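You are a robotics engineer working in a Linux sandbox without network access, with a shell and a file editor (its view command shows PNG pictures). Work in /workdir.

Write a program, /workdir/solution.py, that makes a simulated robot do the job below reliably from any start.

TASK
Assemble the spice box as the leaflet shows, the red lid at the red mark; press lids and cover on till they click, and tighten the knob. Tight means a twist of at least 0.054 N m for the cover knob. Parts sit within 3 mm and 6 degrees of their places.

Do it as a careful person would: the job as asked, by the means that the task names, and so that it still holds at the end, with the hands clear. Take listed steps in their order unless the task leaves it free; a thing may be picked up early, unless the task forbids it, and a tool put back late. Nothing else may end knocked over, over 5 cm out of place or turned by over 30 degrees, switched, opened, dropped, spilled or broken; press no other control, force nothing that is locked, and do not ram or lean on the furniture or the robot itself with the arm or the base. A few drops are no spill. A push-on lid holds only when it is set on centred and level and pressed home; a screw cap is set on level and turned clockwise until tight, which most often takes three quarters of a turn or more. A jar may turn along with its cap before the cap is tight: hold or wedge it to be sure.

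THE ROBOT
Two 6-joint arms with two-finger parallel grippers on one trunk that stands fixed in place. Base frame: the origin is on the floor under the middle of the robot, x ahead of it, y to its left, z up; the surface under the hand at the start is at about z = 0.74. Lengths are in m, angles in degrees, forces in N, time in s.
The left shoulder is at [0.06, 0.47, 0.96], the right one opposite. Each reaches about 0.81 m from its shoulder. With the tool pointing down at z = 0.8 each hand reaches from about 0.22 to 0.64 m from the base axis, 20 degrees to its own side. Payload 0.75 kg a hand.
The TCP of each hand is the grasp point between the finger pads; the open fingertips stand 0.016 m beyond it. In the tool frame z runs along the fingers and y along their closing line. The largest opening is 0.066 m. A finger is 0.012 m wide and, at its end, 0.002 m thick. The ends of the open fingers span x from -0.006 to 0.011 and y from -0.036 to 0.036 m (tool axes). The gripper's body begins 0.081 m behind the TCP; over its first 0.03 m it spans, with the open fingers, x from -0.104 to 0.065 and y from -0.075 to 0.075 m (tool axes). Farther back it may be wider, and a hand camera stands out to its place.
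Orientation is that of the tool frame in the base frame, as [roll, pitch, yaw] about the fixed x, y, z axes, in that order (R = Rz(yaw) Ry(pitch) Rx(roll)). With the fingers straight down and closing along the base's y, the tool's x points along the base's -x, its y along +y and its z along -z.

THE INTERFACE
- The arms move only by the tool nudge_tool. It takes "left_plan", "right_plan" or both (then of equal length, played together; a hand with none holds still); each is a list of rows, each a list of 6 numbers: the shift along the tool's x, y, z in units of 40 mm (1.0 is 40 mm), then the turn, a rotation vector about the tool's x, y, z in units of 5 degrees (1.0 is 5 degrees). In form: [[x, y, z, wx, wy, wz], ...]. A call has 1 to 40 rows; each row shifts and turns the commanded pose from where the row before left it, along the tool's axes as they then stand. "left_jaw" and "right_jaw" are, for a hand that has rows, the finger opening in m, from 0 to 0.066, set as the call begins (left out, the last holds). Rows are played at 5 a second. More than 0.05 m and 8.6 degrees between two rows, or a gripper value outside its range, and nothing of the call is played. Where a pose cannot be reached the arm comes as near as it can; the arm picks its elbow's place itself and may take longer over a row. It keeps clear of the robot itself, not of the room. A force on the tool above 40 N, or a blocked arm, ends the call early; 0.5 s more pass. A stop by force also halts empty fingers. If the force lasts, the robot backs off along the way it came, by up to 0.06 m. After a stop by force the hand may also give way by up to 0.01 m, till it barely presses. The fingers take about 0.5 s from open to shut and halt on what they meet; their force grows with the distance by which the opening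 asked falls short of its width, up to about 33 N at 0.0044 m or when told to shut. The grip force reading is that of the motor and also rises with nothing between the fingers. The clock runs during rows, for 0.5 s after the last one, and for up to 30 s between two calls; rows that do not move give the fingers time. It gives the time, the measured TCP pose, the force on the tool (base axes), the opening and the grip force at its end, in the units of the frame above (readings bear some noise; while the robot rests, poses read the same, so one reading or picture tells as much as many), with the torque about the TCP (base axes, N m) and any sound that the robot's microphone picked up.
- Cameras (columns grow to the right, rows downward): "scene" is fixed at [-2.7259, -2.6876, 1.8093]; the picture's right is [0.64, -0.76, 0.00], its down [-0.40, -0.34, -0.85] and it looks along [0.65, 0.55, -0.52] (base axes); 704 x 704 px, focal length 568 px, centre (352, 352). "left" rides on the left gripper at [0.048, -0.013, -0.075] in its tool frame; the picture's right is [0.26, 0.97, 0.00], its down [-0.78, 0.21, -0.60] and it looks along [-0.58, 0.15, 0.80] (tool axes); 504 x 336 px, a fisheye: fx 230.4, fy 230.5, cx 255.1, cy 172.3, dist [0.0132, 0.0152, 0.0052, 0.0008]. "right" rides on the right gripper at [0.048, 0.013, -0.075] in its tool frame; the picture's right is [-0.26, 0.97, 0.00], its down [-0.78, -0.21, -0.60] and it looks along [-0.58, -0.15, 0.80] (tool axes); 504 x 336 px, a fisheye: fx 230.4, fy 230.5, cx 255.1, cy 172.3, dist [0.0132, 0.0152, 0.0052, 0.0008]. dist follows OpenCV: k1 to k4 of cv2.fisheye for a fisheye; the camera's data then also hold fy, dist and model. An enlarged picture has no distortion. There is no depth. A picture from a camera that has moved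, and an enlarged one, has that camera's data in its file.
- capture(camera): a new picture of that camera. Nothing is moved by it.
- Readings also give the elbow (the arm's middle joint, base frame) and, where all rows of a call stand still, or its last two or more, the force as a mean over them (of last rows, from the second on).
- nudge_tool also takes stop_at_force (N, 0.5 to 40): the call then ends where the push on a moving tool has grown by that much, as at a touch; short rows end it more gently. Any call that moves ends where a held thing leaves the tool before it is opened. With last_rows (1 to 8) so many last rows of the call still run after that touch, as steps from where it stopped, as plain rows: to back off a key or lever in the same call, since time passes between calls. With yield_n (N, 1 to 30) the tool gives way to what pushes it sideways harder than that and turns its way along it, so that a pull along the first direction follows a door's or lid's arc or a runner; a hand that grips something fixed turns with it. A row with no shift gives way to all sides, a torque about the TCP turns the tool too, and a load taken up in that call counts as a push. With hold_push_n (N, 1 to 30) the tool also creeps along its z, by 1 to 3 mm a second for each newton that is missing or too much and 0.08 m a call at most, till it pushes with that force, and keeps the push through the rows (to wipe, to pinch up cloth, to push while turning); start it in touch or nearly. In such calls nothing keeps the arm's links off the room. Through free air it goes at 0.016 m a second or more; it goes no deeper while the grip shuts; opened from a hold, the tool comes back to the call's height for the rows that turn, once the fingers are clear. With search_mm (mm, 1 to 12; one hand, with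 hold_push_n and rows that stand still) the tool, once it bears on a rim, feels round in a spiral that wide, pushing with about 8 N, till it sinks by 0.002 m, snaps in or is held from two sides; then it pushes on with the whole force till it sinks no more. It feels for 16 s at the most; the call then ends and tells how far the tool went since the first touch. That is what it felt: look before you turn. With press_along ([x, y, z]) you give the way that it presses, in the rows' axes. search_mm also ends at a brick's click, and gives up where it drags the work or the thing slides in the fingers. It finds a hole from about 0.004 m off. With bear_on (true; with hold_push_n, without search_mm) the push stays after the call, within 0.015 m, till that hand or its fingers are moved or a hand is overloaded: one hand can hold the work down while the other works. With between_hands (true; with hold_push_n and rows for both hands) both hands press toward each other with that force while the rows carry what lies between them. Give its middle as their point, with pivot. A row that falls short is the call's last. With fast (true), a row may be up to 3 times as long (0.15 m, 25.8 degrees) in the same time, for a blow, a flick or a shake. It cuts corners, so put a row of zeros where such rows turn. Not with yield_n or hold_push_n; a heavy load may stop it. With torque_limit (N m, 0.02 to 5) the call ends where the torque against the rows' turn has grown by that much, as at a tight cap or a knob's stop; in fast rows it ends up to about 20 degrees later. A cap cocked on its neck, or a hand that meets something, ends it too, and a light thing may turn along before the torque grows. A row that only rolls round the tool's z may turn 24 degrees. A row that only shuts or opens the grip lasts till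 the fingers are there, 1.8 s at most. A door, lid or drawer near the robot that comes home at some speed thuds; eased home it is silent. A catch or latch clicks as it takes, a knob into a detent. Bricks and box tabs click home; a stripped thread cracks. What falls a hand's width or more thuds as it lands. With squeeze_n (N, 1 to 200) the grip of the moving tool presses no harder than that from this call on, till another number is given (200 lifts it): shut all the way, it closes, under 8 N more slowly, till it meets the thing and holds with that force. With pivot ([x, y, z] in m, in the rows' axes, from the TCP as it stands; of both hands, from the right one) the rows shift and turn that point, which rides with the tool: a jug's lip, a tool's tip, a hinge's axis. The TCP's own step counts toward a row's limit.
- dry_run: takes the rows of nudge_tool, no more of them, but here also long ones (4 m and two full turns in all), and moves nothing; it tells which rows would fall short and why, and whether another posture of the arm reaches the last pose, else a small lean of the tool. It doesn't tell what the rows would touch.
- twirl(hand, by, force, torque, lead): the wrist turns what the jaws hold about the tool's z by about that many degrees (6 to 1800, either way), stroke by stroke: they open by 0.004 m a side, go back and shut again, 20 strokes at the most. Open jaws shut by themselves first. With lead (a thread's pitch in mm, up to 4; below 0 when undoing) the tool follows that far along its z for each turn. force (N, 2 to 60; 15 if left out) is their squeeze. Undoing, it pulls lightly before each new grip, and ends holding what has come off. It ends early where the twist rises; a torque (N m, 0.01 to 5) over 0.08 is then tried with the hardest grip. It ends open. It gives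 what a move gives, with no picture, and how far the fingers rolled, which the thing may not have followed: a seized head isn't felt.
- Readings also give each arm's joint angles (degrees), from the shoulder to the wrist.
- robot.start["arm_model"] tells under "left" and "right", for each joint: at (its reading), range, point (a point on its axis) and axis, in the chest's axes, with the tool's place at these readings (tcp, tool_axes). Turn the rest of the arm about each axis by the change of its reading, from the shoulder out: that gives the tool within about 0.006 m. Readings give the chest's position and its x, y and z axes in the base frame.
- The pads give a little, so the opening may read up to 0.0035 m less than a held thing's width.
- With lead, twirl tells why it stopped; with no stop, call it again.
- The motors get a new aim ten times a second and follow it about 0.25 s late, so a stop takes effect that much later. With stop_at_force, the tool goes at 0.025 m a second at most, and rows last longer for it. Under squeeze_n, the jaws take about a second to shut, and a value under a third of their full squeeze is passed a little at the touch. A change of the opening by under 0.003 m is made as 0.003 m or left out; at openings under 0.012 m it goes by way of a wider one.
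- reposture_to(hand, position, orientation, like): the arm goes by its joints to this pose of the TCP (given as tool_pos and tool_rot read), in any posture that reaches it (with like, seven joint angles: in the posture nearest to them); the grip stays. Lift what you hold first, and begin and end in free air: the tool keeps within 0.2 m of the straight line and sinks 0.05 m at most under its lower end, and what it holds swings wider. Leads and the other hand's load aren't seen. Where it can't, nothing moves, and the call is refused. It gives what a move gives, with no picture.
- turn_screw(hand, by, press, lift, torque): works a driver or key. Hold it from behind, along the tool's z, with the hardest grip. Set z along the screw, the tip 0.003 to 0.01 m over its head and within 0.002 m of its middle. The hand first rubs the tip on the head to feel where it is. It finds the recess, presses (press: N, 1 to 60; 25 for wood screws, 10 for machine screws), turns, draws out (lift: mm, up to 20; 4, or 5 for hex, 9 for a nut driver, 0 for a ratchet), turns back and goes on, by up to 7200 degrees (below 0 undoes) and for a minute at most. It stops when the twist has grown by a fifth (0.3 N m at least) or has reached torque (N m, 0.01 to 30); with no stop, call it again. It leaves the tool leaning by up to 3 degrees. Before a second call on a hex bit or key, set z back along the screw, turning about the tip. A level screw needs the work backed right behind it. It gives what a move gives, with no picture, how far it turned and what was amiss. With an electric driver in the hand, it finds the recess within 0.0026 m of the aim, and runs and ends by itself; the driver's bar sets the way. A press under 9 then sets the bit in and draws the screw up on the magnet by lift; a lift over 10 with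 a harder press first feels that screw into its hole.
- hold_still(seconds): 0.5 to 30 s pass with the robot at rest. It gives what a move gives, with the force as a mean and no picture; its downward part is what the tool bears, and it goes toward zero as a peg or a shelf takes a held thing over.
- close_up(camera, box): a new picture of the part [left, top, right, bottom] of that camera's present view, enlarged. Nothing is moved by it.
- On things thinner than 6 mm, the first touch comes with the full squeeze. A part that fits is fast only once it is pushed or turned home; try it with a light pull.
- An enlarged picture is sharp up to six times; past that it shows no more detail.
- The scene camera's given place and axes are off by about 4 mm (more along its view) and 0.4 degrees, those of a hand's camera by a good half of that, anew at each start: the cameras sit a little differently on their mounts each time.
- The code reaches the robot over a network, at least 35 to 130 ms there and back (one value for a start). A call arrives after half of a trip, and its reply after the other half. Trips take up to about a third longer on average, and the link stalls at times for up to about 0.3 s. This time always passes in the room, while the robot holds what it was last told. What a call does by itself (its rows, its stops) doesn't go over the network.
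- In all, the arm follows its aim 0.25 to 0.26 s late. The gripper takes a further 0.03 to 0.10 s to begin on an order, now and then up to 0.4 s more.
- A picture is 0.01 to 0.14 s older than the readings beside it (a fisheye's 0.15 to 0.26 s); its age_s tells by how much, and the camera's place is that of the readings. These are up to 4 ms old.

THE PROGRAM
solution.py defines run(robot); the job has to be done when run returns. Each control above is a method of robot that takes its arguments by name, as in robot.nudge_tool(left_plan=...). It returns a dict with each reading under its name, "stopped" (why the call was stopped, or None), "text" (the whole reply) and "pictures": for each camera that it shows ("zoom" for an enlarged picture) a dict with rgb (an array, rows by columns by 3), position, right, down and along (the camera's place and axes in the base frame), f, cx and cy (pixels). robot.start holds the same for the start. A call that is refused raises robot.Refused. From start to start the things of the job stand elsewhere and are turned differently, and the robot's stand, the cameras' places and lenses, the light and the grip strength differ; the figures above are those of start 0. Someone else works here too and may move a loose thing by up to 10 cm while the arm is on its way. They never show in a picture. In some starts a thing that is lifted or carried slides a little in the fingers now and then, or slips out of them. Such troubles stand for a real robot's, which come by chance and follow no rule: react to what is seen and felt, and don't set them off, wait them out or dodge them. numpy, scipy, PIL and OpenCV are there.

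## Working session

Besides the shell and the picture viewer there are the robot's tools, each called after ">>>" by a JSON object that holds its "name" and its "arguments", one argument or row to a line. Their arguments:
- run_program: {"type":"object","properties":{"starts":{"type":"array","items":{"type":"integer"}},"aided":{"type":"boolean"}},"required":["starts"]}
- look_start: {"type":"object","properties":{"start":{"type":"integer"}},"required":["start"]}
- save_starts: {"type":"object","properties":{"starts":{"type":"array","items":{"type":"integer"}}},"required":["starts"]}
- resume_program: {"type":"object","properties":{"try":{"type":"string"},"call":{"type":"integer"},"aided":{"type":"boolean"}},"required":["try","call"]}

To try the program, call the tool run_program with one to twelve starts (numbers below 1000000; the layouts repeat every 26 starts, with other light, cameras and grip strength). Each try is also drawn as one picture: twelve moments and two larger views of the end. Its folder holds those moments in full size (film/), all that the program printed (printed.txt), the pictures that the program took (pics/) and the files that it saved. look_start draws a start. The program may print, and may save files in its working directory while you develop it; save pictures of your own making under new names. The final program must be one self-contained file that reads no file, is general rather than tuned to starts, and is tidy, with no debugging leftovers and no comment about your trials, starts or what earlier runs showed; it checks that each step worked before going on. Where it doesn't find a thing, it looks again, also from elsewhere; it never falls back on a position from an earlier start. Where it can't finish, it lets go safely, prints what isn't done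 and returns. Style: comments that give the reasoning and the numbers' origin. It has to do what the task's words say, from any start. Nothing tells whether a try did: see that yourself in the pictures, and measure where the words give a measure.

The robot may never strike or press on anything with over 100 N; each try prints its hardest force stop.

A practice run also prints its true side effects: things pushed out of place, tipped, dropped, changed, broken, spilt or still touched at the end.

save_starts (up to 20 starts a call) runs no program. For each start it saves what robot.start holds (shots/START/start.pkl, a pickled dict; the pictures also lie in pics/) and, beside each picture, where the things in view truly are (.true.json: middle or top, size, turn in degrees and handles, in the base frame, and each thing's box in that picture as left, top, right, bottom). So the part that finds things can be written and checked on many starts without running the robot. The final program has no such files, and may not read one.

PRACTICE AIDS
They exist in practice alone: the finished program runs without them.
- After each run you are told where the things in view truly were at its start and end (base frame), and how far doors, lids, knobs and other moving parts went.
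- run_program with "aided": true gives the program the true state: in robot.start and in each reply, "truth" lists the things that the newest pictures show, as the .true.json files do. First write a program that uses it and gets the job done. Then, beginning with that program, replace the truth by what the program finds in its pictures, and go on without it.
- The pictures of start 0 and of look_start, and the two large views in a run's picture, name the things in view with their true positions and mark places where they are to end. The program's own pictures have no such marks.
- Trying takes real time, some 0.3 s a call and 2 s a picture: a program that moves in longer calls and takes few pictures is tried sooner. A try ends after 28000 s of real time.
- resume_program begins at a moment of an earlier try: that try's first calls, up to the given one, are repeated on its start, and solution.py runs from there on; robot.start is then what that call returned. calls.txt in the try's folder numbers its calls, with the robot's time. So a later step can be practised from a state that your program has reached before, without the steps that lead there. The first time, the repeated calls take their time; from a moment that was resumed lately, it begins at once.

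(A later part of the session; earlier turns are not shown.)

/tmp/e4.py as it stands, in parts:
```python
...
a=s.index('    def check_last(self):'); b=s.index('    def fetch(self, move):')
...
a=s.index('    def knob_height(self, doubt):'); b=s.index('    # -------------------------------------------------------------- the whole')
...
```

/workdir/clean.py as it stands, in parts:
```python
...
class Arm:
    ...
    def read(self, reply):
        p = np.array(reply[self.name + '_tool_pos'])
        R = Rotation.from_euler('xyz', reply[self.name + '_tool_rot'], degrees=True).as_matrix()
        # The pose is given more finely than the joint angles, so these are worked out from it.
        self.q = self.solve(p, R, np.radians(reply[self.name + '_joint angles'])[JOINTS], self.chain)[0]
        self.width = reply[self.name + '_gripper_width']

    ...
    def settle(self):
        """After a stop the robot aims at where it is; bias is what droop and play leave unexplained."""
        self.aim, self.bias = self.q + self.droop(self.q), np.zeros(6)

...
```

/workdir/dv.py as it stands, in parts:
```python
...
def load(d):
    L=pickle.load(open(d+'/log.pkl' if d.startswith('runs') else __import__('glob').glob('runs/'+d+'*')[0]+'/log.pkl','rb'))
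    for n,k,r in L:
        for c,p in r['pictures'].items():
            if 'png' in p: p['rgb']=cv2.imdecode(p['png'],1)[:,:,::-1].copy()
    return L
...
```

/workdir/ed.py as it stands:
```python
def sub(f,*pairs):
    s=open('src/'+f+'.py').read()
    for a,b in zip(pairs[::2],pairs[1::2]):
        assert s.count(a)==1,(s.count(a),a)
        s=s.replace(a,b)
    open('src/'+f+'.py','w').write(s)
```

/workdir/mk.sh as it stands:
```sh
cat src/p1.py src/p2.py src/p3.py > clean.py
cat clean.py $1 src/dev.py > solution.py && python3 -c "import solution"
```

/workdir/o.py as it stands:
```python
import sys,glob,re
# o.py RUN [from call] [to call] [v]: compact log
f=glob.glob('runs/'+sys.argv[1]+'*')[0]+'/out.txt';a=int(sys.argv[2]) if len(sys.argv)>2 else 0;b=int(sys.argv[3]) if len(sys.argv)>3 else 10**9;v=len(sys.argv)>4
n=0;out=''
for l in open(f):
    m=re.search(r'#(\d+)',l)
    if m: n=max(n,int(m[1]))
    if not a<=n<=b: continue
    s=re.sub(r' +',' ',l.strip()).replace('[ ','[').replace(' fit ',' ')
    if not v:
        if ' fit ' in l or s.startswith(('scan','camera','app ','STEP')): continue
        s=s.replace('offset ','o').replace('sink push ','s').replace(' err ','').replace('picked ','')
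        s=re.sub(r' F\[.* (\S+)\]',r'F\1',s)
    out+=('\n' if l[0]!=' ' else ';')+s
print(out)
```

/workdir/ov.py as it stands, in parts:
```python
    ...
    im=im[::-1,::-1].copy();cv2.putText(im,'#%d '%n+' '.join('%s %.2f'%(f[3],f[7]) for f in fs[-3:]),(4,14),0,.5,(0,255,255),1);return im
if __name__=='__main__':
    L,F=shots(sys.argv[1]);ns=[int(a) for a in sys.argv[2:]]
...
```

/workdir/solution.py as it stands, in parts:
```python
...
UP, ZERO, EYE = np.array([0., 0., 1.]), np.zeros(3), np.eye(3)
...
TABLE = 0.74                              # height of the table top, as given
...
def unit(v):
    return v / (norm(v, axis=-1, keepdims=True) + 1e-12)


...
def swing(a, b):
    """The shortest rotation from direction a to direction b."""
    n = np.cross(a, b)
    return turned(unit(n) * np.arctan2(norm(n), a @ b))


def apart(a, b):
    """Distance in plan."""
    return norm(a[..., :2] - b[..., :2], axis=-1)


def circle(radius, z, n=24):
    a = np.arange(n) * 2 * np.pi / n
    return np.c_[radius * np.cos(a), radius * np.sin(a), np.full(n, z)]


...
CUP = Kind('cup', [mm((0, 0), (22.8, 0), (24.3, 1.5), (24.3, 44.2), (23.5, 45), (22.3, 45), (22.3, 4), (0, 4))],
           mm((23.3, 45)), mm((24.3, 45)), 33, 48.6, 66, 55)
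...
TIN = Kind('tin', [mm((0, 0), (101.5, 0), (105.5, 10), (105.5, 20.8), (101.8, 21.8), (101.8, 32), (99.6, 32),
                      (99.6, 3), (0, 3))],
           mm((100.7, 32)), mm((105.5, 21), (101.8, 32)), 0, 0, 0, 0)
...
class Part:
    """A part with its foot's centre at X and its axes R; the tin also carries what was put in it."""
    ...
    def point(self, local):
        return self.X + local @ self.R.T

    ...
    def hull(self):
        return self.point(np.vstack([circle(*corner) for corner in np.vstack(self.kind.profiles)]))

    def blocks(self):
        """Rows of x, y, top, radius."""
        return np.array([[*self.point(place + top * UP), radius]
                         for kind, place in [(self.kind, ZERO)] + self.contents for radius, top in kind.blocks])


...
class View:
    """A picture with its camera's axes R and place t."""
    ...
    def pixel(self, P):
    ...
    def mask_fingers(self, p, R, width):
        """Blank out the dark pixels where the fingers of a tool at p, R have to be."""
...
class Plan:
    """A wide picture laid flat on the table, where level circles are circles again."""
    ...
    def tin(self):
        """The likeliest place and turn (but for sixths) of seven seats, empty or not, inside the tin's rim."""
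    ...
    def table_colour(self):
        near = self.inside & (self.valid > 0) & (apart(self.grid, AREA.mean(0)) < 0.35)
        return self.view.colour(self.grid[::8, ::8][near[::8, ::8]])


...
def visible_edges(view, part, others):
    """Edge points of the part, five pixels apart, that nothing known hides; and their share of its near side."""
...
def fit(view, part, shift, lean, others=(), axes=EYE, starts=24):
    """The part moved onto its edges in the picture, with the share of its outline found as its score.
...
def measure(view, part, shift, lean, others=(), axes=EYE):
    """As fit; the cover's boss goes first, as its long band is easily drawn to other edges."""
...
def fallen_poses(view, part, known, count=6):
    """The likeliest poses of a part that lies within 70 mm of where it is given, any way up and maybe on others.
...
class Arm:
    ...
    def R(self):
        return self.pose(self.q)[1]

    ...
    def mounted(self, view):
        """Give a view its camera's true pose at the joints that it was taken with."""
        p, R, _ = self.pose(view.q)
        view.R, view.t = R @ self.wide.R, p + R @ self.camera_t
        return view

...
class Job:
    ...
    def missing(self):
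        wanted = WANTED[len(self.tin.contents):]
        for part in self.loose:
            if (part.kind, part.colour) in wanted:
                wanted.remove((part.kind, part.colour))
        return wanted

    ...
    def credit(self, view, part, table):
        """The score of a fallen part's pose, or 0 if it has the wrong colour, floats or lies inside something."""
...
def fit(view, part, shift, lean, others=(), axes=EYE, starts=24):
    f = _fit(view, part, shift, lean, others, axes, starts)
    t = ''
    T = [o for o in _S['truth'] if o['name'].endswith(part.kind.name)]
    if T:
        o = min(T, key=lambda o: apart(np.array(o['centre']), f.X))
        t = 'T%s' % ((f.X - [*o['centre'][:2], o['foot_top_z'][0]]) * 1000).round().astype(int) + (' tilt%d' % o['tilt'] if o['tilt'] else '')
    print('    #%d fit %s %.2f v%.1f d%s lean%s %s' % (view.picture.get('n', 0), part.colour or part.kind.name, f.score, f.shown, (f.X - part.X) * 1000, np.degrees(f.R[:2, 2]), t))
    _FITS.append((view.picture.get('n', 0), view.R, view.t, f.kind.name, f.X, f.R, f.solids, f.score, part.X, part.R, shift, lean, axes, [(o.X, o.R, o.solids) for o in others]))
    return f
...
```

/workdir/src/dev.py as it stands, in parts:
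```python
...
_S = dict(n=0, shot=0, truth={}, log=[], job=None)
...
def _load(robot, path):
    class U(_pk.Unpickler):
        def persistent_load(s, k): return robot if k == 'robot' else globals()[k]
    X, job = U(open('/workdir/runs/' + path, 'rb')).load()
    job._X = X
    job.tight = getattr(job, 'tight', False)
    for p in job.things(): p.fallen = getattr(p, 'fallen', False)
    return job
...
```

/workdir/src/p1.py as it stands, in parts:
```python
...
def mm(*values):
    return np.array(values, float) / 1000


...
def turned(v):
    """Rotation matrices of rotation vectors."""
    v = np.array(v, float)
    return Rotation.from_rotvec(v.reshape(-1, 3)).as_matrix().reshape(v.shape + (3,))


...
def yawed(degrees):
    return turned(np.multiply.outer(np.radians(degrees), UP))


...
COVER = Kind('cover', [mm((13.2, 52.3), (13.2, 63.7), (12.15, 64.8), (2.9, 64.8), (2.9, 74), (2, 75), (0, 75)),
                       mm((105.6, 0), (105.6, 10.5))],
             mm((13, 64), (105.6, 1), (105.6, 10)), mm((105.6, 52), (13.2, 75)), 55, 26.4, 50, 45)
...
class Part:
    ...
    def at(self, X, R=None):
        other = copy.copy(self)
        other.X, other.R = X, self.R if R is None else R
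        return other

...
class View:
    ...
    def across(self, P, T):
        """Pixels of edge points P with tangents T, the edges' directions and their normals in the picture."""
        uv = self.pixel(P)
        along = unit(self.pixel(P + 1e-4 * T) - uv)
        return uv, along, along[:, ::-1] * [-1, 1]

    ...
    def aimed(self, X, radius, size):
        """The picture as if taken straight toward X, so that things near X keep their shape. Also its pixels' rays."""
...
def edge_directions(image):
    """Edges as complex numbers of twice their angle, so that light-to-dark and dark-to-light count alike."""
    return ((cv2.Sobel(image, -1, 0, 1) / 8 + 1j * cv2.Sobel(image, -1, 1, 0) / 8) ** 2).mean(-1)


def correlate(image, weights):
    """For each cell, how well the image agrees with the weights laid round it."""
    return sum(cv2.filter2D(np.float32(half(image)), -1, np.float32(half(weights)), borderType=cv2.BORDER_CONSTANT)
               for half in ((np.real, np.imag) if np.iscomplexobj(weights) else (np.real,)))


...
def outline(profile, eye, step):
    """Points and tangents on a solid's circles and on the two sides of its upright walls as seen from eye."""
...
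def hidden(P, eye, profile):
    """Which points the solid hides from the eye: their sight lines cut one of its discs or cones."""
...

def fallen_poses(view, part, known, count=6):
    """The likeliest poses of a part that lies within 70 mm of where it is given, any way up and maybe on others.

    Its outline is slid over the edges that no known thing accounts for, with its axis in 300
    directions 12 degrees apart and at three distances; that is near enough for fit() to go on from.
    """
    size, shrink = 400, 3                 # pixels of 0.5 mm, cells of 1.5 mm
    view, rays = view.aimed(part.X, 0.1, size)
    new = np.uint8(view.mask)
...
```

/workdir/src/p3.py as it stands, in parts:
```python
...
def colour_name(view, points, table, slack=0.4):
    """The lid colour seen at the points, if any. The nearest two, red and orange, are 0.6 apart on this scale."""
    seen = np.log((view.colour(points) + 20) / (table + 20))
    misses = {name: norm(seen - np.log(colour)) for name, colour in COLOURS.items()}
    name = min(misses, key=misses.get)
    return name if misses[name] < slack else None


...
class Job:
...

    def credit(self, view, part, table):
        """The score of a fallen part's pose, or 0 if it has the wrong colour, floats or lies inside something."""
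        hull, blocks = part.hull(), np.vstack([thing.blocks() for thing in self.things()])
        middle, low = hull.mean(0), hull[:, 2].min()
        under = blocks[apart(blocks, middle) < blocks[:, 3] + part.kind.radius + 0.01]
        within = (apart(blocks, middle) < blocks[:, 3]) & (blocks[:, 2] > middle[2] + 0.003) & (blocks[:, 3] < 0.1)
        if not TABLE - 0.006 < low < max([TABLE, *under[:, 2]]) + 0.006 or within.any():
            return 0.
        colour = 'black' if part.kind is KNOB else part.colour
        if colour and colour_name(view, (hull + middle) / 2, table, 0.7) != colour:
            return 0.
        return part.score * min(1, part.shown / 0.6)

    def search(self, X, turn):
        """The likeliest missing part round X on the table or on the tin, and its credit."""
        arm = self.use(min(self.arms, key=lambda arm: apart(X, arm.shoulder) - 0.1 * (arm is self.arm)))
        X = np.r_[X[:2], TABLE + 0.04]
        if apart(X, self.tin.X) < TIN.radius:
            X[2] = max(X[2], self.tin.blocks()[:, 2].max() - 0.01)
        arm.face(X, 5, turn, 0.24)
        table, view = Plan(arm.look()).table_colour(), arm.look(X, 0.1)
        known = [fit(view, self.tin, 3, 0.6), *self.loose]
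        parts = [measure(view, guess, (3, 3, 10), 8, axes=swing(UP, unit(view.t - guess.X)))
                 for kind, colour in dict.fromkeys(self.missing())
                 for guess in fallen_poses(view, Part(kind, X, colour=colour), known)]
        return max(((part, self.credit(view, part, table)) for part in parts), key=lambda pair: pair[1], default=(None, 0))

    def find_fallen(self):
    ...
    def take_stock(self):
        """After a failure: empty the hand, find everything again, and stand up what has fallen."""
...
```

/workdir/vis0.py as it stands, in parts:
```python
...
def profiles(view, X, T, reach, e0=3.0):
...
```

```bash
cd /workdir && python3 o.py 039 238 260 v | cut -c1-1200 | head -3; python3 - <<'EOF'
from dv import *
L=load('runs/039_start26')
for i in range(244,250):
    n,k,r=L[i]
    T=[o for o in r.get('truth',[]) if o['name']=='spice cup' and abs(o['centre'][0]-.36)<.04 and o['centre'][1]>.1]
    print(i,n,len(k.get('left_plan',[])),r['clock'],r['left_tool_pos'],r['left_tool_rot'],r['left_gripper_width'],r['left_grasp_force'],[(o['centre'],o['tilt']) for o in T])
print(np.array(L[249][1]['left_plan']).round(2)); print(L[249][2]['text'][:400])
EOF
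```

```text
;#238 tin 0.29 v0.4 d[-1.3 -0.1 0.1] lean[0.3 -0.2] T[-1 -1 0];#238 cup 0.41 v1.0 d[1.1 1.8 -6.4] lean[-7.0 26.1] T[1 -11 18] tilt28;#238 cup 0.27 v1.0 d[3.8 -0.4 -10.6] lean[16.5 8.2] T[7 8 30] tilt28;#238 cup 0.19 v1.0 d[11.6 -3.1 -17.8] lean[-32.7 -20.7] T[26 24 12] tilt28;#238 cup 0.08 v1.0 d[-2.6 -0.4 4.5] lean[38.1 -41.3] T[-44 -26 68] tilt28;#238 cup 0.12 v1.0 d[-1.2 6.4 -15.0] lean[-44.2 -6.8] T[44 14 1] tilt28;#238 cup 0.11 v1.0 d[6.7 3.2 -1.0] lean[35.9 -41.6] T[-46 -34 62] tilt28;fit credit 0.41 cup [373 141 768] axis [-12 46 88] 0.41;fit credit 0.11 cup [339 97 801] axis [63 -73 28] 0.11;seek #236 [377 134]/40: 0.41 cup [373 141 768] axis [-12 46 88] 0.41
STANDUP #238 cup [373 141 768] axis [-12 46 88] 0.41;#240 cup 0.41 v1.0 d[0.8 0.8 -0.7] lean[-7.1 26.1] T[2 -10 17] tilt28;app [1.8 -2.3 1.2] trim [-21 -2 -34 -4 71 -67] q [39 20 116 41 25 -52] way [1 1];#242 cup 0.37 v1.0 d[-0.2 0.1 -0.3] lean[-7.1 26.1] T[2 -10 17] tilt28;app [-0.5 0.4 0.2] trim [-19 1 -39 -10 69 -51] q [39 20 117 40 25 -53] way [1 1];#244 cup 0.36 v1.0 d[-0.2 0.1 0.0] lean[-7.1 26.1] T[2 -10 17] tilt28;sink push 0 err [0.7 -0.9 0.2] F[-0.1 -0.2 1.6];#248 cup 0.29 v0.8 d[0.3 -0.5 0.2] lean[-6.8 26.2] T[1 -10 16] tilt28;#248 cup 0.12 v0.8 d[0.0 -0.0 0.0] lean[-6.7 25.9] T[1 -10 16] tilt28;picked w47.5 held [3.7 0.0 49.3];#249 stopped in row 6 (left hand): the held thing left the tool
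Traceback (most recent call last):;File "solution.py", line 1595, in run;try: _run(L);~~~~^^^;File "solution.py", line 1477, in run;job.stand_up(job.find_fallen());~~~~~~~~~~~~^^^^^^^^^^^^^^^^^^^;File "solution.py", line 1524, in g;r = f(self, *a, **k);File "solution.py", line 1219, in stand_up;arm.travel(*arm.eased(above, arm.facing(above, 10)), above[2]) # the wrist unwinds first;~~~~~~~~~~^^^^^^^^^^^^^^^^^^^^^^^^^^^^^^^^^^^^^^^^^^^^^^^^^^^^;File "solution.py", line 732, in travel;self.move(self.eased(self.p + max(0, height - self.p[2]) * UP, self.R),;~~~~~~~~~^^^^^^^^^^^^^^^^^^^^^^^^^^^^^^^^^^^^^^^^^^^^^^^^^^^^^^^^^^^^^^;self.eased(p + max(0, height - p[2]) * UP, R), (p, R), jaw=jaw);^^^^^^^^^^^^^^^^^^^^^^^^^^^^^^^^^^^^^^^^^^^^^^^^^^^^^^^^^^^^^^^;File "solution.py", line 728, in move;self.follow(path[i:i + 38], jaw);~~~~~~~~~~~^^^^^^^^^^^^^^^^^^^^^;File "solution.py", line 704, in follow;self.send(aims + aims[-1:] * 2, jaw) # at rest by the time that a picture shows;~~~~~~~~~^^^^^^^^^^^^^^^^^^^^^^^^^^^;File "solution.py", line 690, in send;raise Trouble(f'the {name} left the fingers')Traceback (most recent call last):
  File "<stdin>", line 6, in <module>
KeyError: 'clock'
```

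View /workdir/runs/039_start26/film.png

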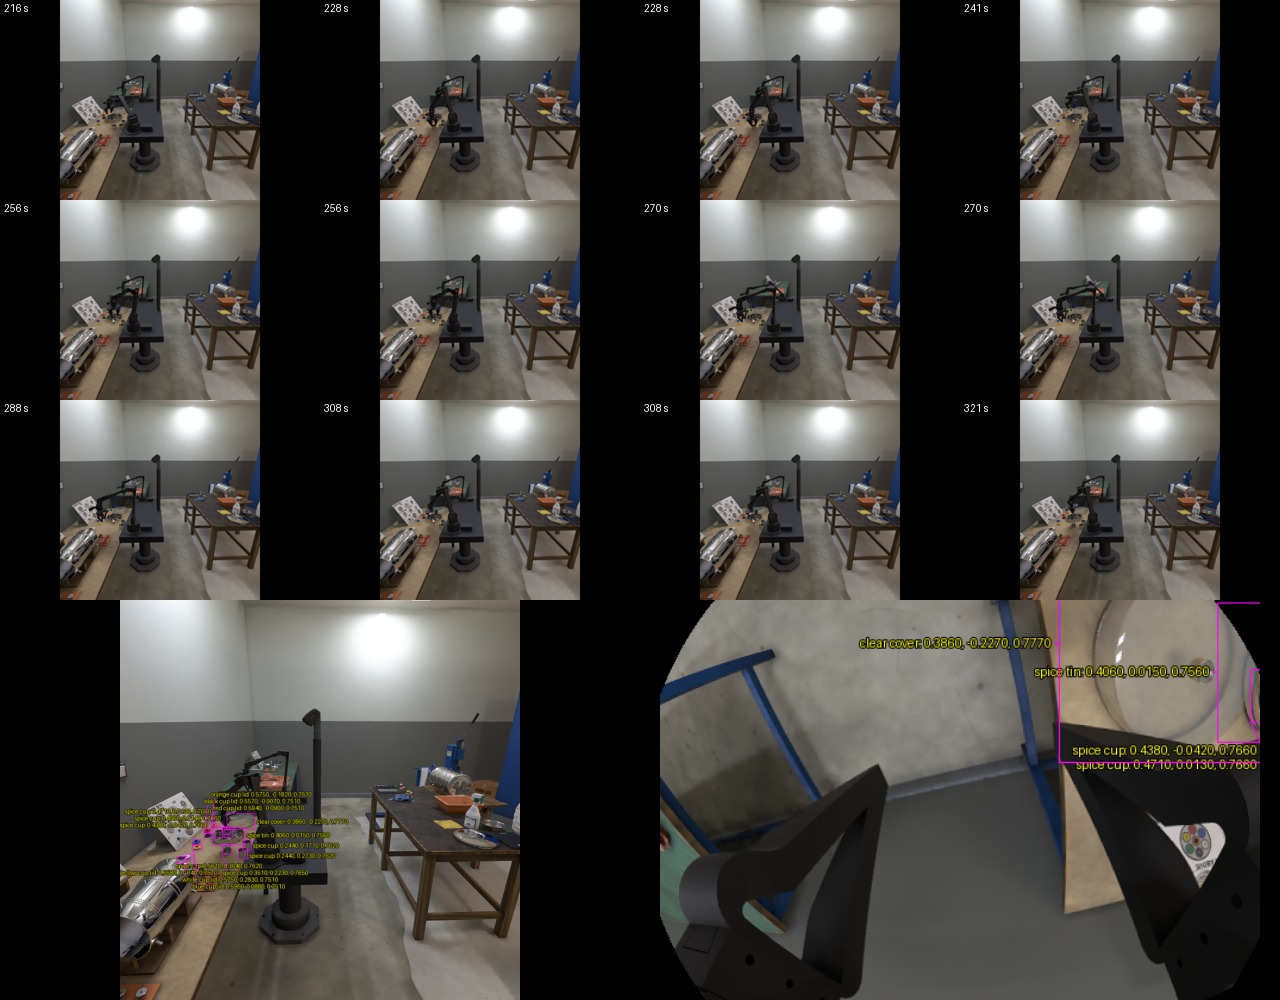

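```bash
cd /workdir && python3 - <<'EOF'
from dv import *
L=load('runs/039_start26')
for i in range(245,250):
    n,k,r=L[i]
    T=[o for o in r.get('truth',[]) if o['name']=='spice cup' and abs(o['centre'][0]-.36)<.04 and o['centre'][1]>.1]
    print(i,n,len(k.get('left_plan',[])),[r.get('left_'+a) for a in('tool_pos','tool_rot','gripper_width','grasp_force')],[(o['centre'],o['tilt']) for o in T])
print(np.array(L[249][1]['left_plan']).round(1).tolist())
EOF
tail -n 6 runs/039_start26/calls.txt; for f in 034_start7:245 035_start30:138 035_start30:465; do grep -E "^($((${f#*:}-3))|$((${f#*:}-2))|$((${f#*:}-1))|${f#*:}) " runs/${f%:*}/calls.txt | tr '\n' ';'; echo; done
```

```text
245 nudge_tool 12 [[0.3708, 0.1519, 0.7957], [-170.8, 27.0, 125.6], 0.0661, 0.0] [([0.374, 0.144, 0.77], 28)]
246 nudge_tool 4 [[0.3704, 0.152, 0.7956], [-170.7, 26.9, 125.9], 0.0475, 33.0] [([0.374, 0.144, 0.771], 28)]
247 nudge_tool 5 [[0.3701, 0.1519, 0.8162], [-170.9, 26.7, 125.1], 0.0475, 32.9] [([0.374, 0.144, 0.791], 28)]
248 close_up 0 [None, None, None, None] [([0.374, 0.144, 0.791], 28)]
249 nudge_tool 12 [[0.3693, 0.153, 0.8947], [-173.6, 21.3, 128.5], 0.0, 25.7] [([0.351, 0.223, 0.765], 90)]
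[[-0.2, -0.1, -0.4, -0.0, -0.0, -0.0], [-0.2, -0.1, -0.4, -0.0, -0.0, -0.0], [-0.2, -0.1, -0.4, -0.0, -0.0, -0.0], [-0.2, -0.1, -0.4, -0.0, -0.0, 0.0], [0.2, 0.0, 0.2, -0.4, 0.9, -0.6], [0.0, -0.0, 0.0, -0.5, 0.6, -0.5], [0.0, -0.0, 0.0, -0.5, 0.6, -0.5], [0.0, -0.0, 0.0, -0.5, 0.6, -0.5], [0.0, -0.0, 0.0, -0.5, 0.6, -0.5], [0.0, 0.0, 0.0, 0.0, 0.0, 0.0], [0.0, 0.0, 0.0, 0.0, 0.0, 0.0], [0.0, 0.0, 0.0, 0.0, 0.0, 0.0]]
244 312.9 s close_up
245 315.9 s nudge_tool
246 317.4 s nudge_tool
247 319.0 s nudge_tool
248 319.1 s close_up
249 321.4 s nudge_tool
242 308.1 s nudge_tool;243 309.7 s nudge_tool;244 309.8 s close_up;245 312.7 s nudge_tool;
135 186.0 s close_up;136 188.2 s nudge_tool;137 189.8 s nudge_tool;138 191.3 s nudge_tool;
462 954.2 s nudge_tool;463 956.1 s nudge_tool;464 956.3 s close_up;465 958.1 s nudge_tool;
```

```bash
cd /workdir && cat > e.py <<'EOF'
def run(robot):
    job = _load(robot, '039_start26/state_238.pkl'); _S['n'] = 249; _S['log'] += [_S['log'][0]] * 249
    job.arm.read(robot.start); job.arm.settle(); job.lost = job.arm.p
    job.take_stock()
EOF
sh mk.sh e.py
```

```text
(no output)
```

>>> {"name": "resume_program", "arguments": {
  "try": "039_start26",
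  "call": 249,
  "aided": true
}}

```text
start 26: the program ran to its end; ended at 633 s after 199 calls; force stops 0; side effects: none; picture: runs/040_start26/film.png
truly, at the start (base frame, m): spice tin middle [0.406, 0.015, 0.756], turned -91.0 degrees; spice cup middle [0.331, 0.172, 0.762], turned 104.0 degrees; spice cup middle [0.476, 0.222, 0.762], turned 6.0 degrees; spice cup middle [0.561, 0.364, 0.762], turned -8.0 degrees; spice cup middle [0.244, 0.273, 0.762], turned -89.0 degrees; spice cup middle [0.244, 0.171, 0.762], turned 20.0 degrees; spice cup middle [0.326, 0.284, 0.762], turned 157.0 degrees; spice cup middle [0.454, 0.296, 0.762], turned 158.0 degrees; red cup lid middle [0.594, -0.09, 0.751], turned -41.0 degrees; yellow cup lid middle [0.558, 0.164, 0.751], turned -93.0 degrees; green cup lid middle [0.624, -0.288, 0.751], turned -92.0 degrees; black cup lid middle [0.557, -0.007, 0.751], turned -91.0 degrees; white cup lid middle [0.575, 0.283, 0.751], turned -89.0 degrees; blue cup lid middle [0.596, 0.088, 0.751], turned -79.0 degrees; orange cup lid middle [0.575, -0.182, 0.751], turned -147.0 degrees; clear cover middle [0.386, -0.227, 0.777], turned -86.0 degrees
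truly, at the end (base frame, m): spice tin middle [0.406, 0.015, 0.756], turned -91.0 degrees; spice cup middle [0.406, 0.014, 0.766], turned 98.0 degrees; spice cup middle [0.438, -0.042, 0.766], turned -17.0 degrees; spice cup middle [0.561, 0.364, 0.762], turned -8.0 degrees; spice cup middle [0.244, 0.273, 0.762], turned -89.0 degrees; spice cup middle [0.244, 0.171, 0.762], turned 20.0 degrees; spice cup middle [0.3, 0.168, 0.764], turned -146.0 degrees; spice cup middle [0.471, 0.013, 0.766], turned 144.0 degrees; red cup lid middle [0.594, -0.09, 0.751], turned -41.0 degrees; yellow cup lid middle [0.558, 0.164, 0.751], turned -93.0 degrees; green cup lid middle [0.624, -0.288, 0.751], turned -92.0 degrees; black cup lid middle [0.557, -0.007, 0.751], turned -91.0 degrees; white cup lid middle [0.575, 0.283, 0.751], turned -89.0 degrees; orange cup lid middle [0.575, -0.182, 0.751], turned -147.0 degrees; clear cover middle [0.386, -0.227, 0.777], turned -86.0 degrees; cover knob middle [0.544, -0.269, 0.753], turned 24.0 degrees
Traceback (most recent call last):
calls 448 cpu 101
```

```bash
cd /workdir && python3 o.py 040 | cut -c1-900
```

```text
;#250 heard: thud
SURVEY #254
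SURVEYED #363 missing [('cup', None)]
FINDFALLEN #363;seek #365 [370 155]/0: 0.06;seek #368 [260 155]/0: 0.12 cup [267 145 818] axis [63 -44 64] 0.12;seek #371 [256 152]/40: 0.12 cup [211 179 791] axis [-100 1 -8] 0.12;seek #374 [480 155]/0: 0.12 cup [426 102 792] axis [12 92 -36] 0.12;seek #377 [370 45]/0: 0.09;seek #380 [370 265]/0: 0.00;seek #383 [260 45]/0: 0.12 cup [318 43 786] axis [-96 14 -22] 0.12;seek #386 [336 40]/40: 0.28 cup [332 19 754] axis [-5 5 100] 0.28;seek #389 [480 45]/0: 0.00;seek #392 [260 265]/0: 0.08;seek #395 [480 265]/0: 0.12 cup [534 185 757] axis [-18 8 98] 0.16;seek #398 [538 184]/40: 0.13 cup [566 106 766] axis [13 -2 99] 0.13;seek #402 [370 -65]/0: 0.14 cup [363 -98 779] axis [11 -99 -3] 0.14;seek #405 [360 -80]/40: 0.14 cup [344 -9 781] axis [-1 -56 83] 0.14;seek #409 [370 375]/0: 0.00;seek #412 [590 155]/0: 0.00;seek #416 [260 -65]/0: 0.09;seek #419 [480 -65]/0: 0.00;seek #423 [260 375]/0: 0.
STANDUP #446 cup [310 466 772] axis [96 1 27] 0.24
Traceback (most recent call last):;File "solution.py", line 1594, in run;try: _run(L);~~~~^^^;File "solution.py", line 1477, in run;job.take_stock();~~~~~~~~~~~~~~^^;File "solution.py", line 1417, in take_stock;self.stand_up(self.find_fallen());~~~~~~~~~~~~~^^^^^^^^^^^^^^^^^^^^;File "solution.py", line 1523, in g;r = f(self, *a, **k);File "solution.py", line 1217, in stand_up;self.pick(part, move.take, (move.spot, move.put));~~~~~~~~~^^^^^^^^^^^^^^^^^^^^^^^^^^^^^^^^^^^^^^^^;File "solution.py", line 1523, in g;r = f(self, *a, **k);File "solution.py", line 1142, in pick;seen = self.sight(part, 5);File "solution.py", line 1130, in sight;raise Trouble(f'the {part.kind.name} is not to be seen where it was')
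<run_path>.Trouble: the cup is not to be seen where it was
calls 448 cpu 101
```

```bash
cd /workdir && cat > t40.py <<'EOF'
# replay search offline: t40.py RUN:n ... ; draws the two best candidates
import sys, glob, io, contextlib, time
import solution as S
from solution import *
from dv import load
def views(run,n,L):
    job=S._load(None,'%s/seek_%d.pkl'%(run,n)); a=job.arm; out=[]
    for k in (1,2):
        v=View(list(L[n+k][2]['pictures'].values())[0]); v.q=a.q; a.mounted(v).mask_fingers(a.p,a.R,a.width); out.append(v)
    return job,out[0],out[1],L[n+2][2]['truth']
def truth_of(job,kind,colour,T):
    T=[o for o in T if o['name'].endswith(kind.name) and (not colour or o['name'].startswith(colour))]
    known=[p.X for p in job.loose if p.kind is kind]+[job.tin.point(pl) for k,pl in job.tin.contents if k is kind]
    if kind is CUP: T=[o for o in T if o['tilt']>2 or o['foot_top_z'][0]>.746 or all(apart(np.array(o['centre']),X)>.012 for X in known)]
    return T[0] if T else None
if __name__=='__main__':
  ims=[];Ls={}
  for arg in sys.argv[1:]:
    r,n=arg.split(':'); run=glob.glob('runs/'+r+'*')[0][5:]; L=Ls.get(run) or Ls.setdefault(run,load('runs/'+run))
    job,wide,view,T=views(run,int(n),L); t0=time.time(); res=[]
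    X=np.r_[job._X[:2],TABLE+.04]
    if apart(X,job.tin.X)<TIN.radius: X[2]=max(X[2],job.tin.blocks()[:,2].max()-.01)
    with contextlib.redirect_stdout(io.StringIO()):
        table=Plan(wide).table_colour(); tin=fit(view,job.tin,3,.6)
        for kind,colour in dict.fromkeys(job.missing()):
            o=truth_of(job,kind,colour,T)
            for g in fallen_poses(view,Part(kind,X,colour=colour),[tin,*job.loose]):
                p=measure(view,g,(3,3,10),8,axes=swing(UP,unit(view.t-g.X))); res.append((job.credit(view,p,table),p,o))
    print(arg,o and (o['centre'],o['tilt']),'%.0fs'%(time.time()-t0),'; '.join('%.2f/%.2f d%s t%.0f'%(c,p.score,o and int(norm((p.hull().max(0)+p.hull().min(0))/2-o['centre'])*1000),np.degrees(np.arccos(p.R[2,2]))) for c,p,o in res))
    im=np.ascontiguousarray(view.rgb[:,:,::-1])
    for (c,p,o),col in zip(sorted(res,key=lambda r:-r[0]),[(0,255,0),(0,0,255)]):
        if c>0:
            for uv in view.pixel(visible_edges(view,p,())[0]): cv2.circle(im,np.round(uv).astype(int),1,col,-1)
    cv2.putText(im,arg,(4,14),0,.5,(0,255,255)); ims.append(im)
  while len(ims)%3 and len(ims)>3: ims.append(ims[0]*0)
  cv2.imwrite('v/a.jpg',np.vstack([np.hstack(ims[i:i+3]) for i in range(0,len(ims),3)]))
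EOF
grep "seek #" runs/040*/out.txt | tail -n 3; rm -f v/a.jpg; python3 t40.py 040:365 040:368 040:371 040:386 040:441 040:444
```

```text
  seek #438 [590 375]/0: 0.11 cup [546 391 763] axis [ 45 -56  70] 0.11
  seek #441 [370 485]/0: 0.26 cup [316 472 766] axis [99  1 12] 0.26
  seek #444 [299 472]/40: 0.24 cup [310 466 772] axis [96  1 27] 0.24
040:365 ([0.3, 0.168, 0.764], 90) 4s 0.00/0.17 d13 t102; 0.05/0.05 d20 t30; 0.00/0.03 d70 t72; 0.00/0.11 d59 t127; 0.00/0.04 d86 t102; 0.06/0.06 d32 t55
040:368 ([0.3, 0.168, 0.764], 90) 3s 0.00/0.10 d36 t79; 0.00/0.10 d33 t53; 0.00/0.09 d67 t92; 0.00/0.06 d52 t119; 0.00/0.07 d72 t85; 0.00/0.14 d75 t47
040:371 ([0.3, 0.168, 0.764], 90) 3s 0.00/0.11 d29 t87; 0.13/0.13 d33 t37; 0.00/0.15 d30 t23; 0.00/0.31 d117 t94; 0.00/0.16 d124 t94; 0.30/0.30 d99 t94
040:386 ([0.3, 0.168, 0.764], 90) 3s 0.00/0.17 d116 t104; 0.00/0.07 d114 t41; 0.07/0.07 d105 t53; 0.00/0.13 d112 t67; 0.00/0.05 d77 t85; 0.27/0.27 d152 t5
040:441 ([0.3, 0.168, 0.764], 90) 3s 0.00/0.21 d372 t49; 0.00/0.19 d345 t79; 0.26/0.26 d304 t83; 0.00/0.35 d364 t46; 0.00/0.15 d362 t123; 0.00/0.22 d383 t56
040:444 ([0.3, 0.168, 0.764], 90) 3s 0.00/0.17 d340 t112; 0.00/0.13 d325 t86; 0.16/0.16 d297 t108; 0.00/0.29 d299 t107; 0.00/0.09 d328 t61; 0.00/0.20 d362 t53
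```

View /workdir/v/a.jpg

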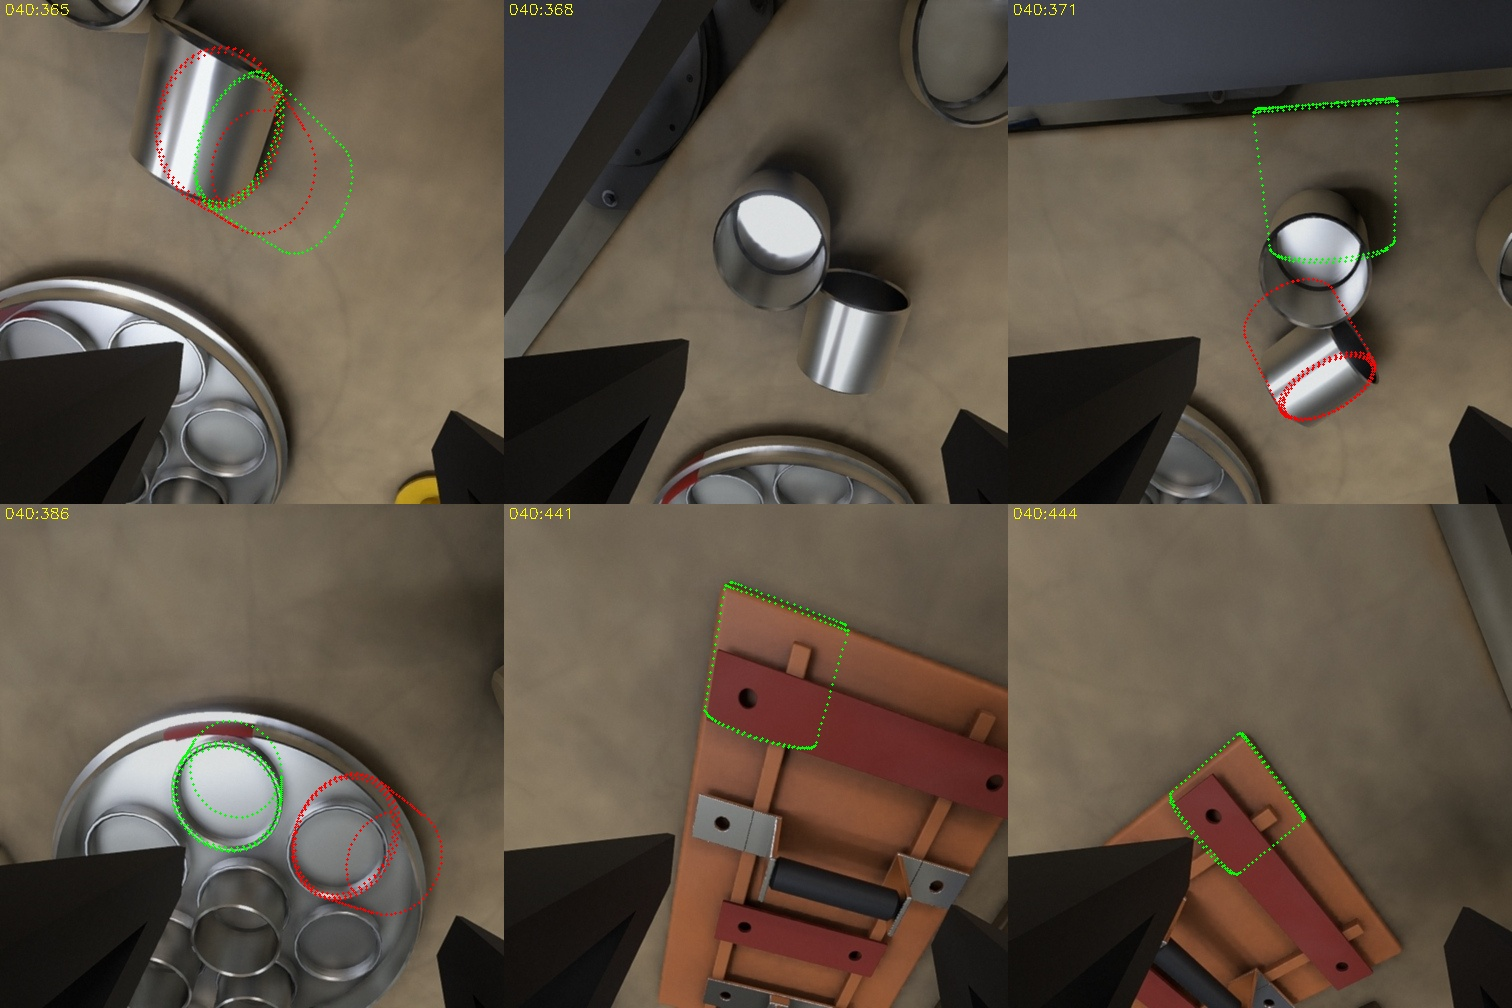

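```bash
cd /workdir && cat > /tmp/e6.py <<'EOF'
from ed import sub
s=open('src/p1.py').read()
s=s[:s.index('def fallen_poses')]+'''class Patch:
    """The edges within 0.1 m of X that no known thing accounts for, to find a part that may lie any way up."""

    SIZE, CELL = 400, 3                   # pixels of 0.5 mm; cells of three of them

    def __init__(self, view, X, known):
        self.view, self.rays = view.aimed(X, 0.1, self.SIZE)
        view, self.distance, self.known = self.view, norm(X - view.t), known
        new = np.uint8(view.mask)
        for thing in known:
            if thing.kind is TIN or thing.kind is COVER:
                for uv in view.pixel(visible_edges(view, thing, ())[0]):
                    cv2.circle(new, np.round(uv).astype(int), 3, 0, -1)
            elif unit(thing.X - view.t) @ view.R[:, 2] > 0.7:
                cv2.fillConvexPoly(new, cv2.convexHull(np.int32(view.pixel(thing.hull()))), 0)
        # Thinned, so that the broad gleams on steel weigh no more than its faint outline (2 levels).
        edges = edge_directions(view.even)
        slope = np.sqrt(edges) * 16
        thin = cv2.Canny(np.int16(slope.imag), np.int16(slope.real), 12, 24, L2gradient=True) > 0
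        self.edges = edges / (abs(edges) + 2 ** 2) * (thin & (new > 0))

    def spread(self, pixels):
        """The edges widened, at their former height."""
        both = cv2.GaussianBlur(np.dstack([self.edges.real, self.edges.imag]), (0, 0), pixels)
        return both @ [1, 1j] * pixels * np.sqrt(2 * np.pi)

    def trace(self, profile, X, R, cell):
        """Pixels and directions of a solid's visible edges, one to a cell: edges that fall together count once."""
        eye = (self.view.t - X) @ R
        P, T = outline(profile, eye, 0.0012)
        shown = ~hidden(P, eye, profile)
        uv, _, normal = self.view.across(X + P[shown] @ R.T, T[shown] @ R.T)
        once = np.unique(np.round(uv / cell) @ [1, 1000], return_index=True)[1]
        return uv[once], (normal[once] @ [1j, 1]) ** 2

    def poses(self, part, count=6):
        """The best poses, from sliding the outline about at three distances with its axis in 300 directions.

        These are 12 degrees apart, which is near enough for fit() to go on from.
        """
        edges, rays = (a[::self.CELL, ::self.CELL] for a in (self.spread(self.CELL), self.rays))
        profile, eye, ahead = part.kind.profiles[0], self.view.t, self.view.R[:, 2]
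        centre = (profile[:, 1].min() + profile[:, 1].max()) / 2 * UP
        k = np.arange(300)                # the golden angle spreads the axes evenly
        axes = yawed(137.5 * k) @ turned(np.outer(np.arccos(1 - (k + .5) / 150), [1, 0, 0]))
        best, which, poses = np.zeros(edges.shape), np.zeros(edges.shape, int), []
        for distance in self.distance + mm(-27, 0, 27):
            for R in axes:
                uv, directions = self.trace(profile, eye + distance * ahead - R @ centre, R, self.CELL)
                cells = np.round((uv - self.SIZE / 2) / self.CELL).astype(int)
                half = abs(cells).max()
                template = np.zeros((2 * half + 1,) * 2, complex)
                template[cells[:, 1] + half, cells[:, 0] + half] = directions / len(cells) ** POWER
                score = correlate(edges, template)
                which[score > best], best = len(poses), np.maximum(best, score)
                poses.append((distance, R))
        peaks = (best == maximum_filter(best, 7)) & (norm(rays - ahead, axis=-1) * self.distance < 0.08)
        for cell in sorted(zip(*np.nonzero(peaks)), key=lambda cell: -best[cell])[:count]:
            distance, R = poses[which[cell]]
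            R = swing(ahead, rays[cell]) @ R
            yield part.at(eye + distance * rays[cell] - R @ centre, R)

    def support(self, part):
        """The share of the part's outline that is there; clutter counts as much against as for it."""
        uv, directions = self.trace(part.kind.profiles[0], part.X, part.R, 6)
        u, v = np.clip(np.round(uv).astype(int), 0, self.SIZE - 1).T
        return np.clip((self.spread(2)[v, u] * directions.conj()).real, -0.8, 0.8).mean() / 0.8


POWER = 0.75
'''
open('src/p1.py','w').write(s)
sub('p3','''        known = [fit(view, self.tin, 3, 0.6), *self.loose]
        parts = [measure(view, guess, (3, 3, 10), 8, axes=swing(UP, unit(view.t - guess.X)))
                 for kind, colour in dict.fromkeys(self.missing())
                 for guess in fallen_poses(view, Part(kind, X, colour=colour), known)]
        return max(((part, self.credit(view, part, table)) for part in parts), key=lambda pair: pair[1], default=(None, 0))
''','''        patch = Patch(view, X, [fit(view, self.tin, 3, 0.6), *self.loose])
        parts = [measure(view, guess, (3, 3, 10), 8, axes=swing(UP, unit(view.t - guess.X)))
                 for kind, colour in dict.fromkeys(self.missing()) for guess in patch.poses(Part(kind, X, colour=colour))]
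        return max(((part, self.credit(patch, part, table)) for part in parts), key=lambda pair: pair[1], default=(None, 0))
''',"def credit(self, view, part, table):","def credit(self, patch, part, table):",
"colour_name(view, (hull + middle) / 2, table, 0.7)","colour_name(patch.view, (hull + middle) / 2, table, 0.7)",
"        return part.score * min(1, part.shown / 0.6)\n","        return patch.support(part)\n")
t=open('t40.py').read()
t=t.replace("for g in fallen_poses(view,Part(kind,X,colour=colour),[tin,*job.loose]):","patch=Patch(view,X,[tin,*job.loose])\n            for g in patch.poses(Part(kind,X,colour=colour)):").replace("job.credit(view,p,table),p,o))","job.credit(patch,p,table),p,o)); p.sup=patch.support(p)").replace("'%.2f/%.2f d%s t%.0f'%(c,p.score,","'%.2f/%.2f/%.2f d%s t%.0f'%(c,p.sup,p.score,")
t=t.replace("    cv2.putText(im,arg","    if EDG: im=cv2.resize(np.uint8(np.clip(abs(patch.edges)*255,0,255))[...,None].repeat(3,2)//4*3+patch.view.rgb[:,:,::-1]//4,(504,504))\n    cv2.putText(im,arg").replace("if __name__","import os; EDG=os.environ.get('EDG')\nif __name__")
open('t40.py','w').write(t)
EOF
PYTHONPATH=. python3 /tmp/e6.py; sh mk.sh; EDG=1 python3 t40.py 040:365 040:368 040:371 040:386 040:441 039:233
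```

```text
040:365 ([0.3, 0.168, 0.764], 90) 3s 0.77/0.77/0.22 d4 t91; 0.42/0.42/0.07 d16 t28; 0.00/-0.00/0.03 d89 t101; 0.00/0.29/0.11 d59 t127; 0.24/0.24/0.09 d50 t87; 0.00/0.26/0.07 d51 t91
040:368 ([0.3, 0.168, 0.764], 90) 3s 0.72/0.72/0.33 d2 t91; 0.31/0.31/0.08 d105 t51; 0.29/0.29/0.07 d117 t34; 0.00/0.35/0.13 d116 t117; 0.28/0.28/0.09 d107 t52; 0.31/0.31/0.10 d98 t92
040:371 ([0.3, 0.168, 0.764], 90) 3s 0.72/0.72/0.32 d4 t91; 0.37/0.37/0.18 d36 t68; 0.17/0.17/0.08 d20 t111; 0.00/0.25/0.18 d58 t68; 0.42/0.42/0.23 d102 t86; 0.00/0.28/0.35 d99 t94
040:386 ([0.3, 0.168, 0.764], 90) 3s 0.00/0.14/0.09 d84 t109; 0.00/0.07/0.05 d60 t98; 0.12/0.12/0.11 d110 t72; 0.00/0.29/0.07 d115 t115; 0.26/0.26/0.08 d58 t96; 0.03/0.03/0.01 d95 t97
040:441 ([0.3, 0.168, 0.764], 90) 3s 0.00/0.56/0.19 d345 t79; 0.68/0.68/0.26 d304 t83; 0.00/0.65/0.22 d353 t79; 0.69/0.69/0.25 d320 t93; 0.00/0.63/0.23 d358 t129; 0.59/0.59/0.23 d365 t130
039:233 ([0.374, 0.144, 0.77], 28) 3s 0.92/0.92/0.31 d7 t161; 0.00/0.55/0.13 d41 t58; 0.00/0.40/0.13 d23 t51; 0.00/0.29/0.05 d62 t105; 0.00/0.14/0.03 d52 t103; 0.00/0.26/0.06 d57 t115
```

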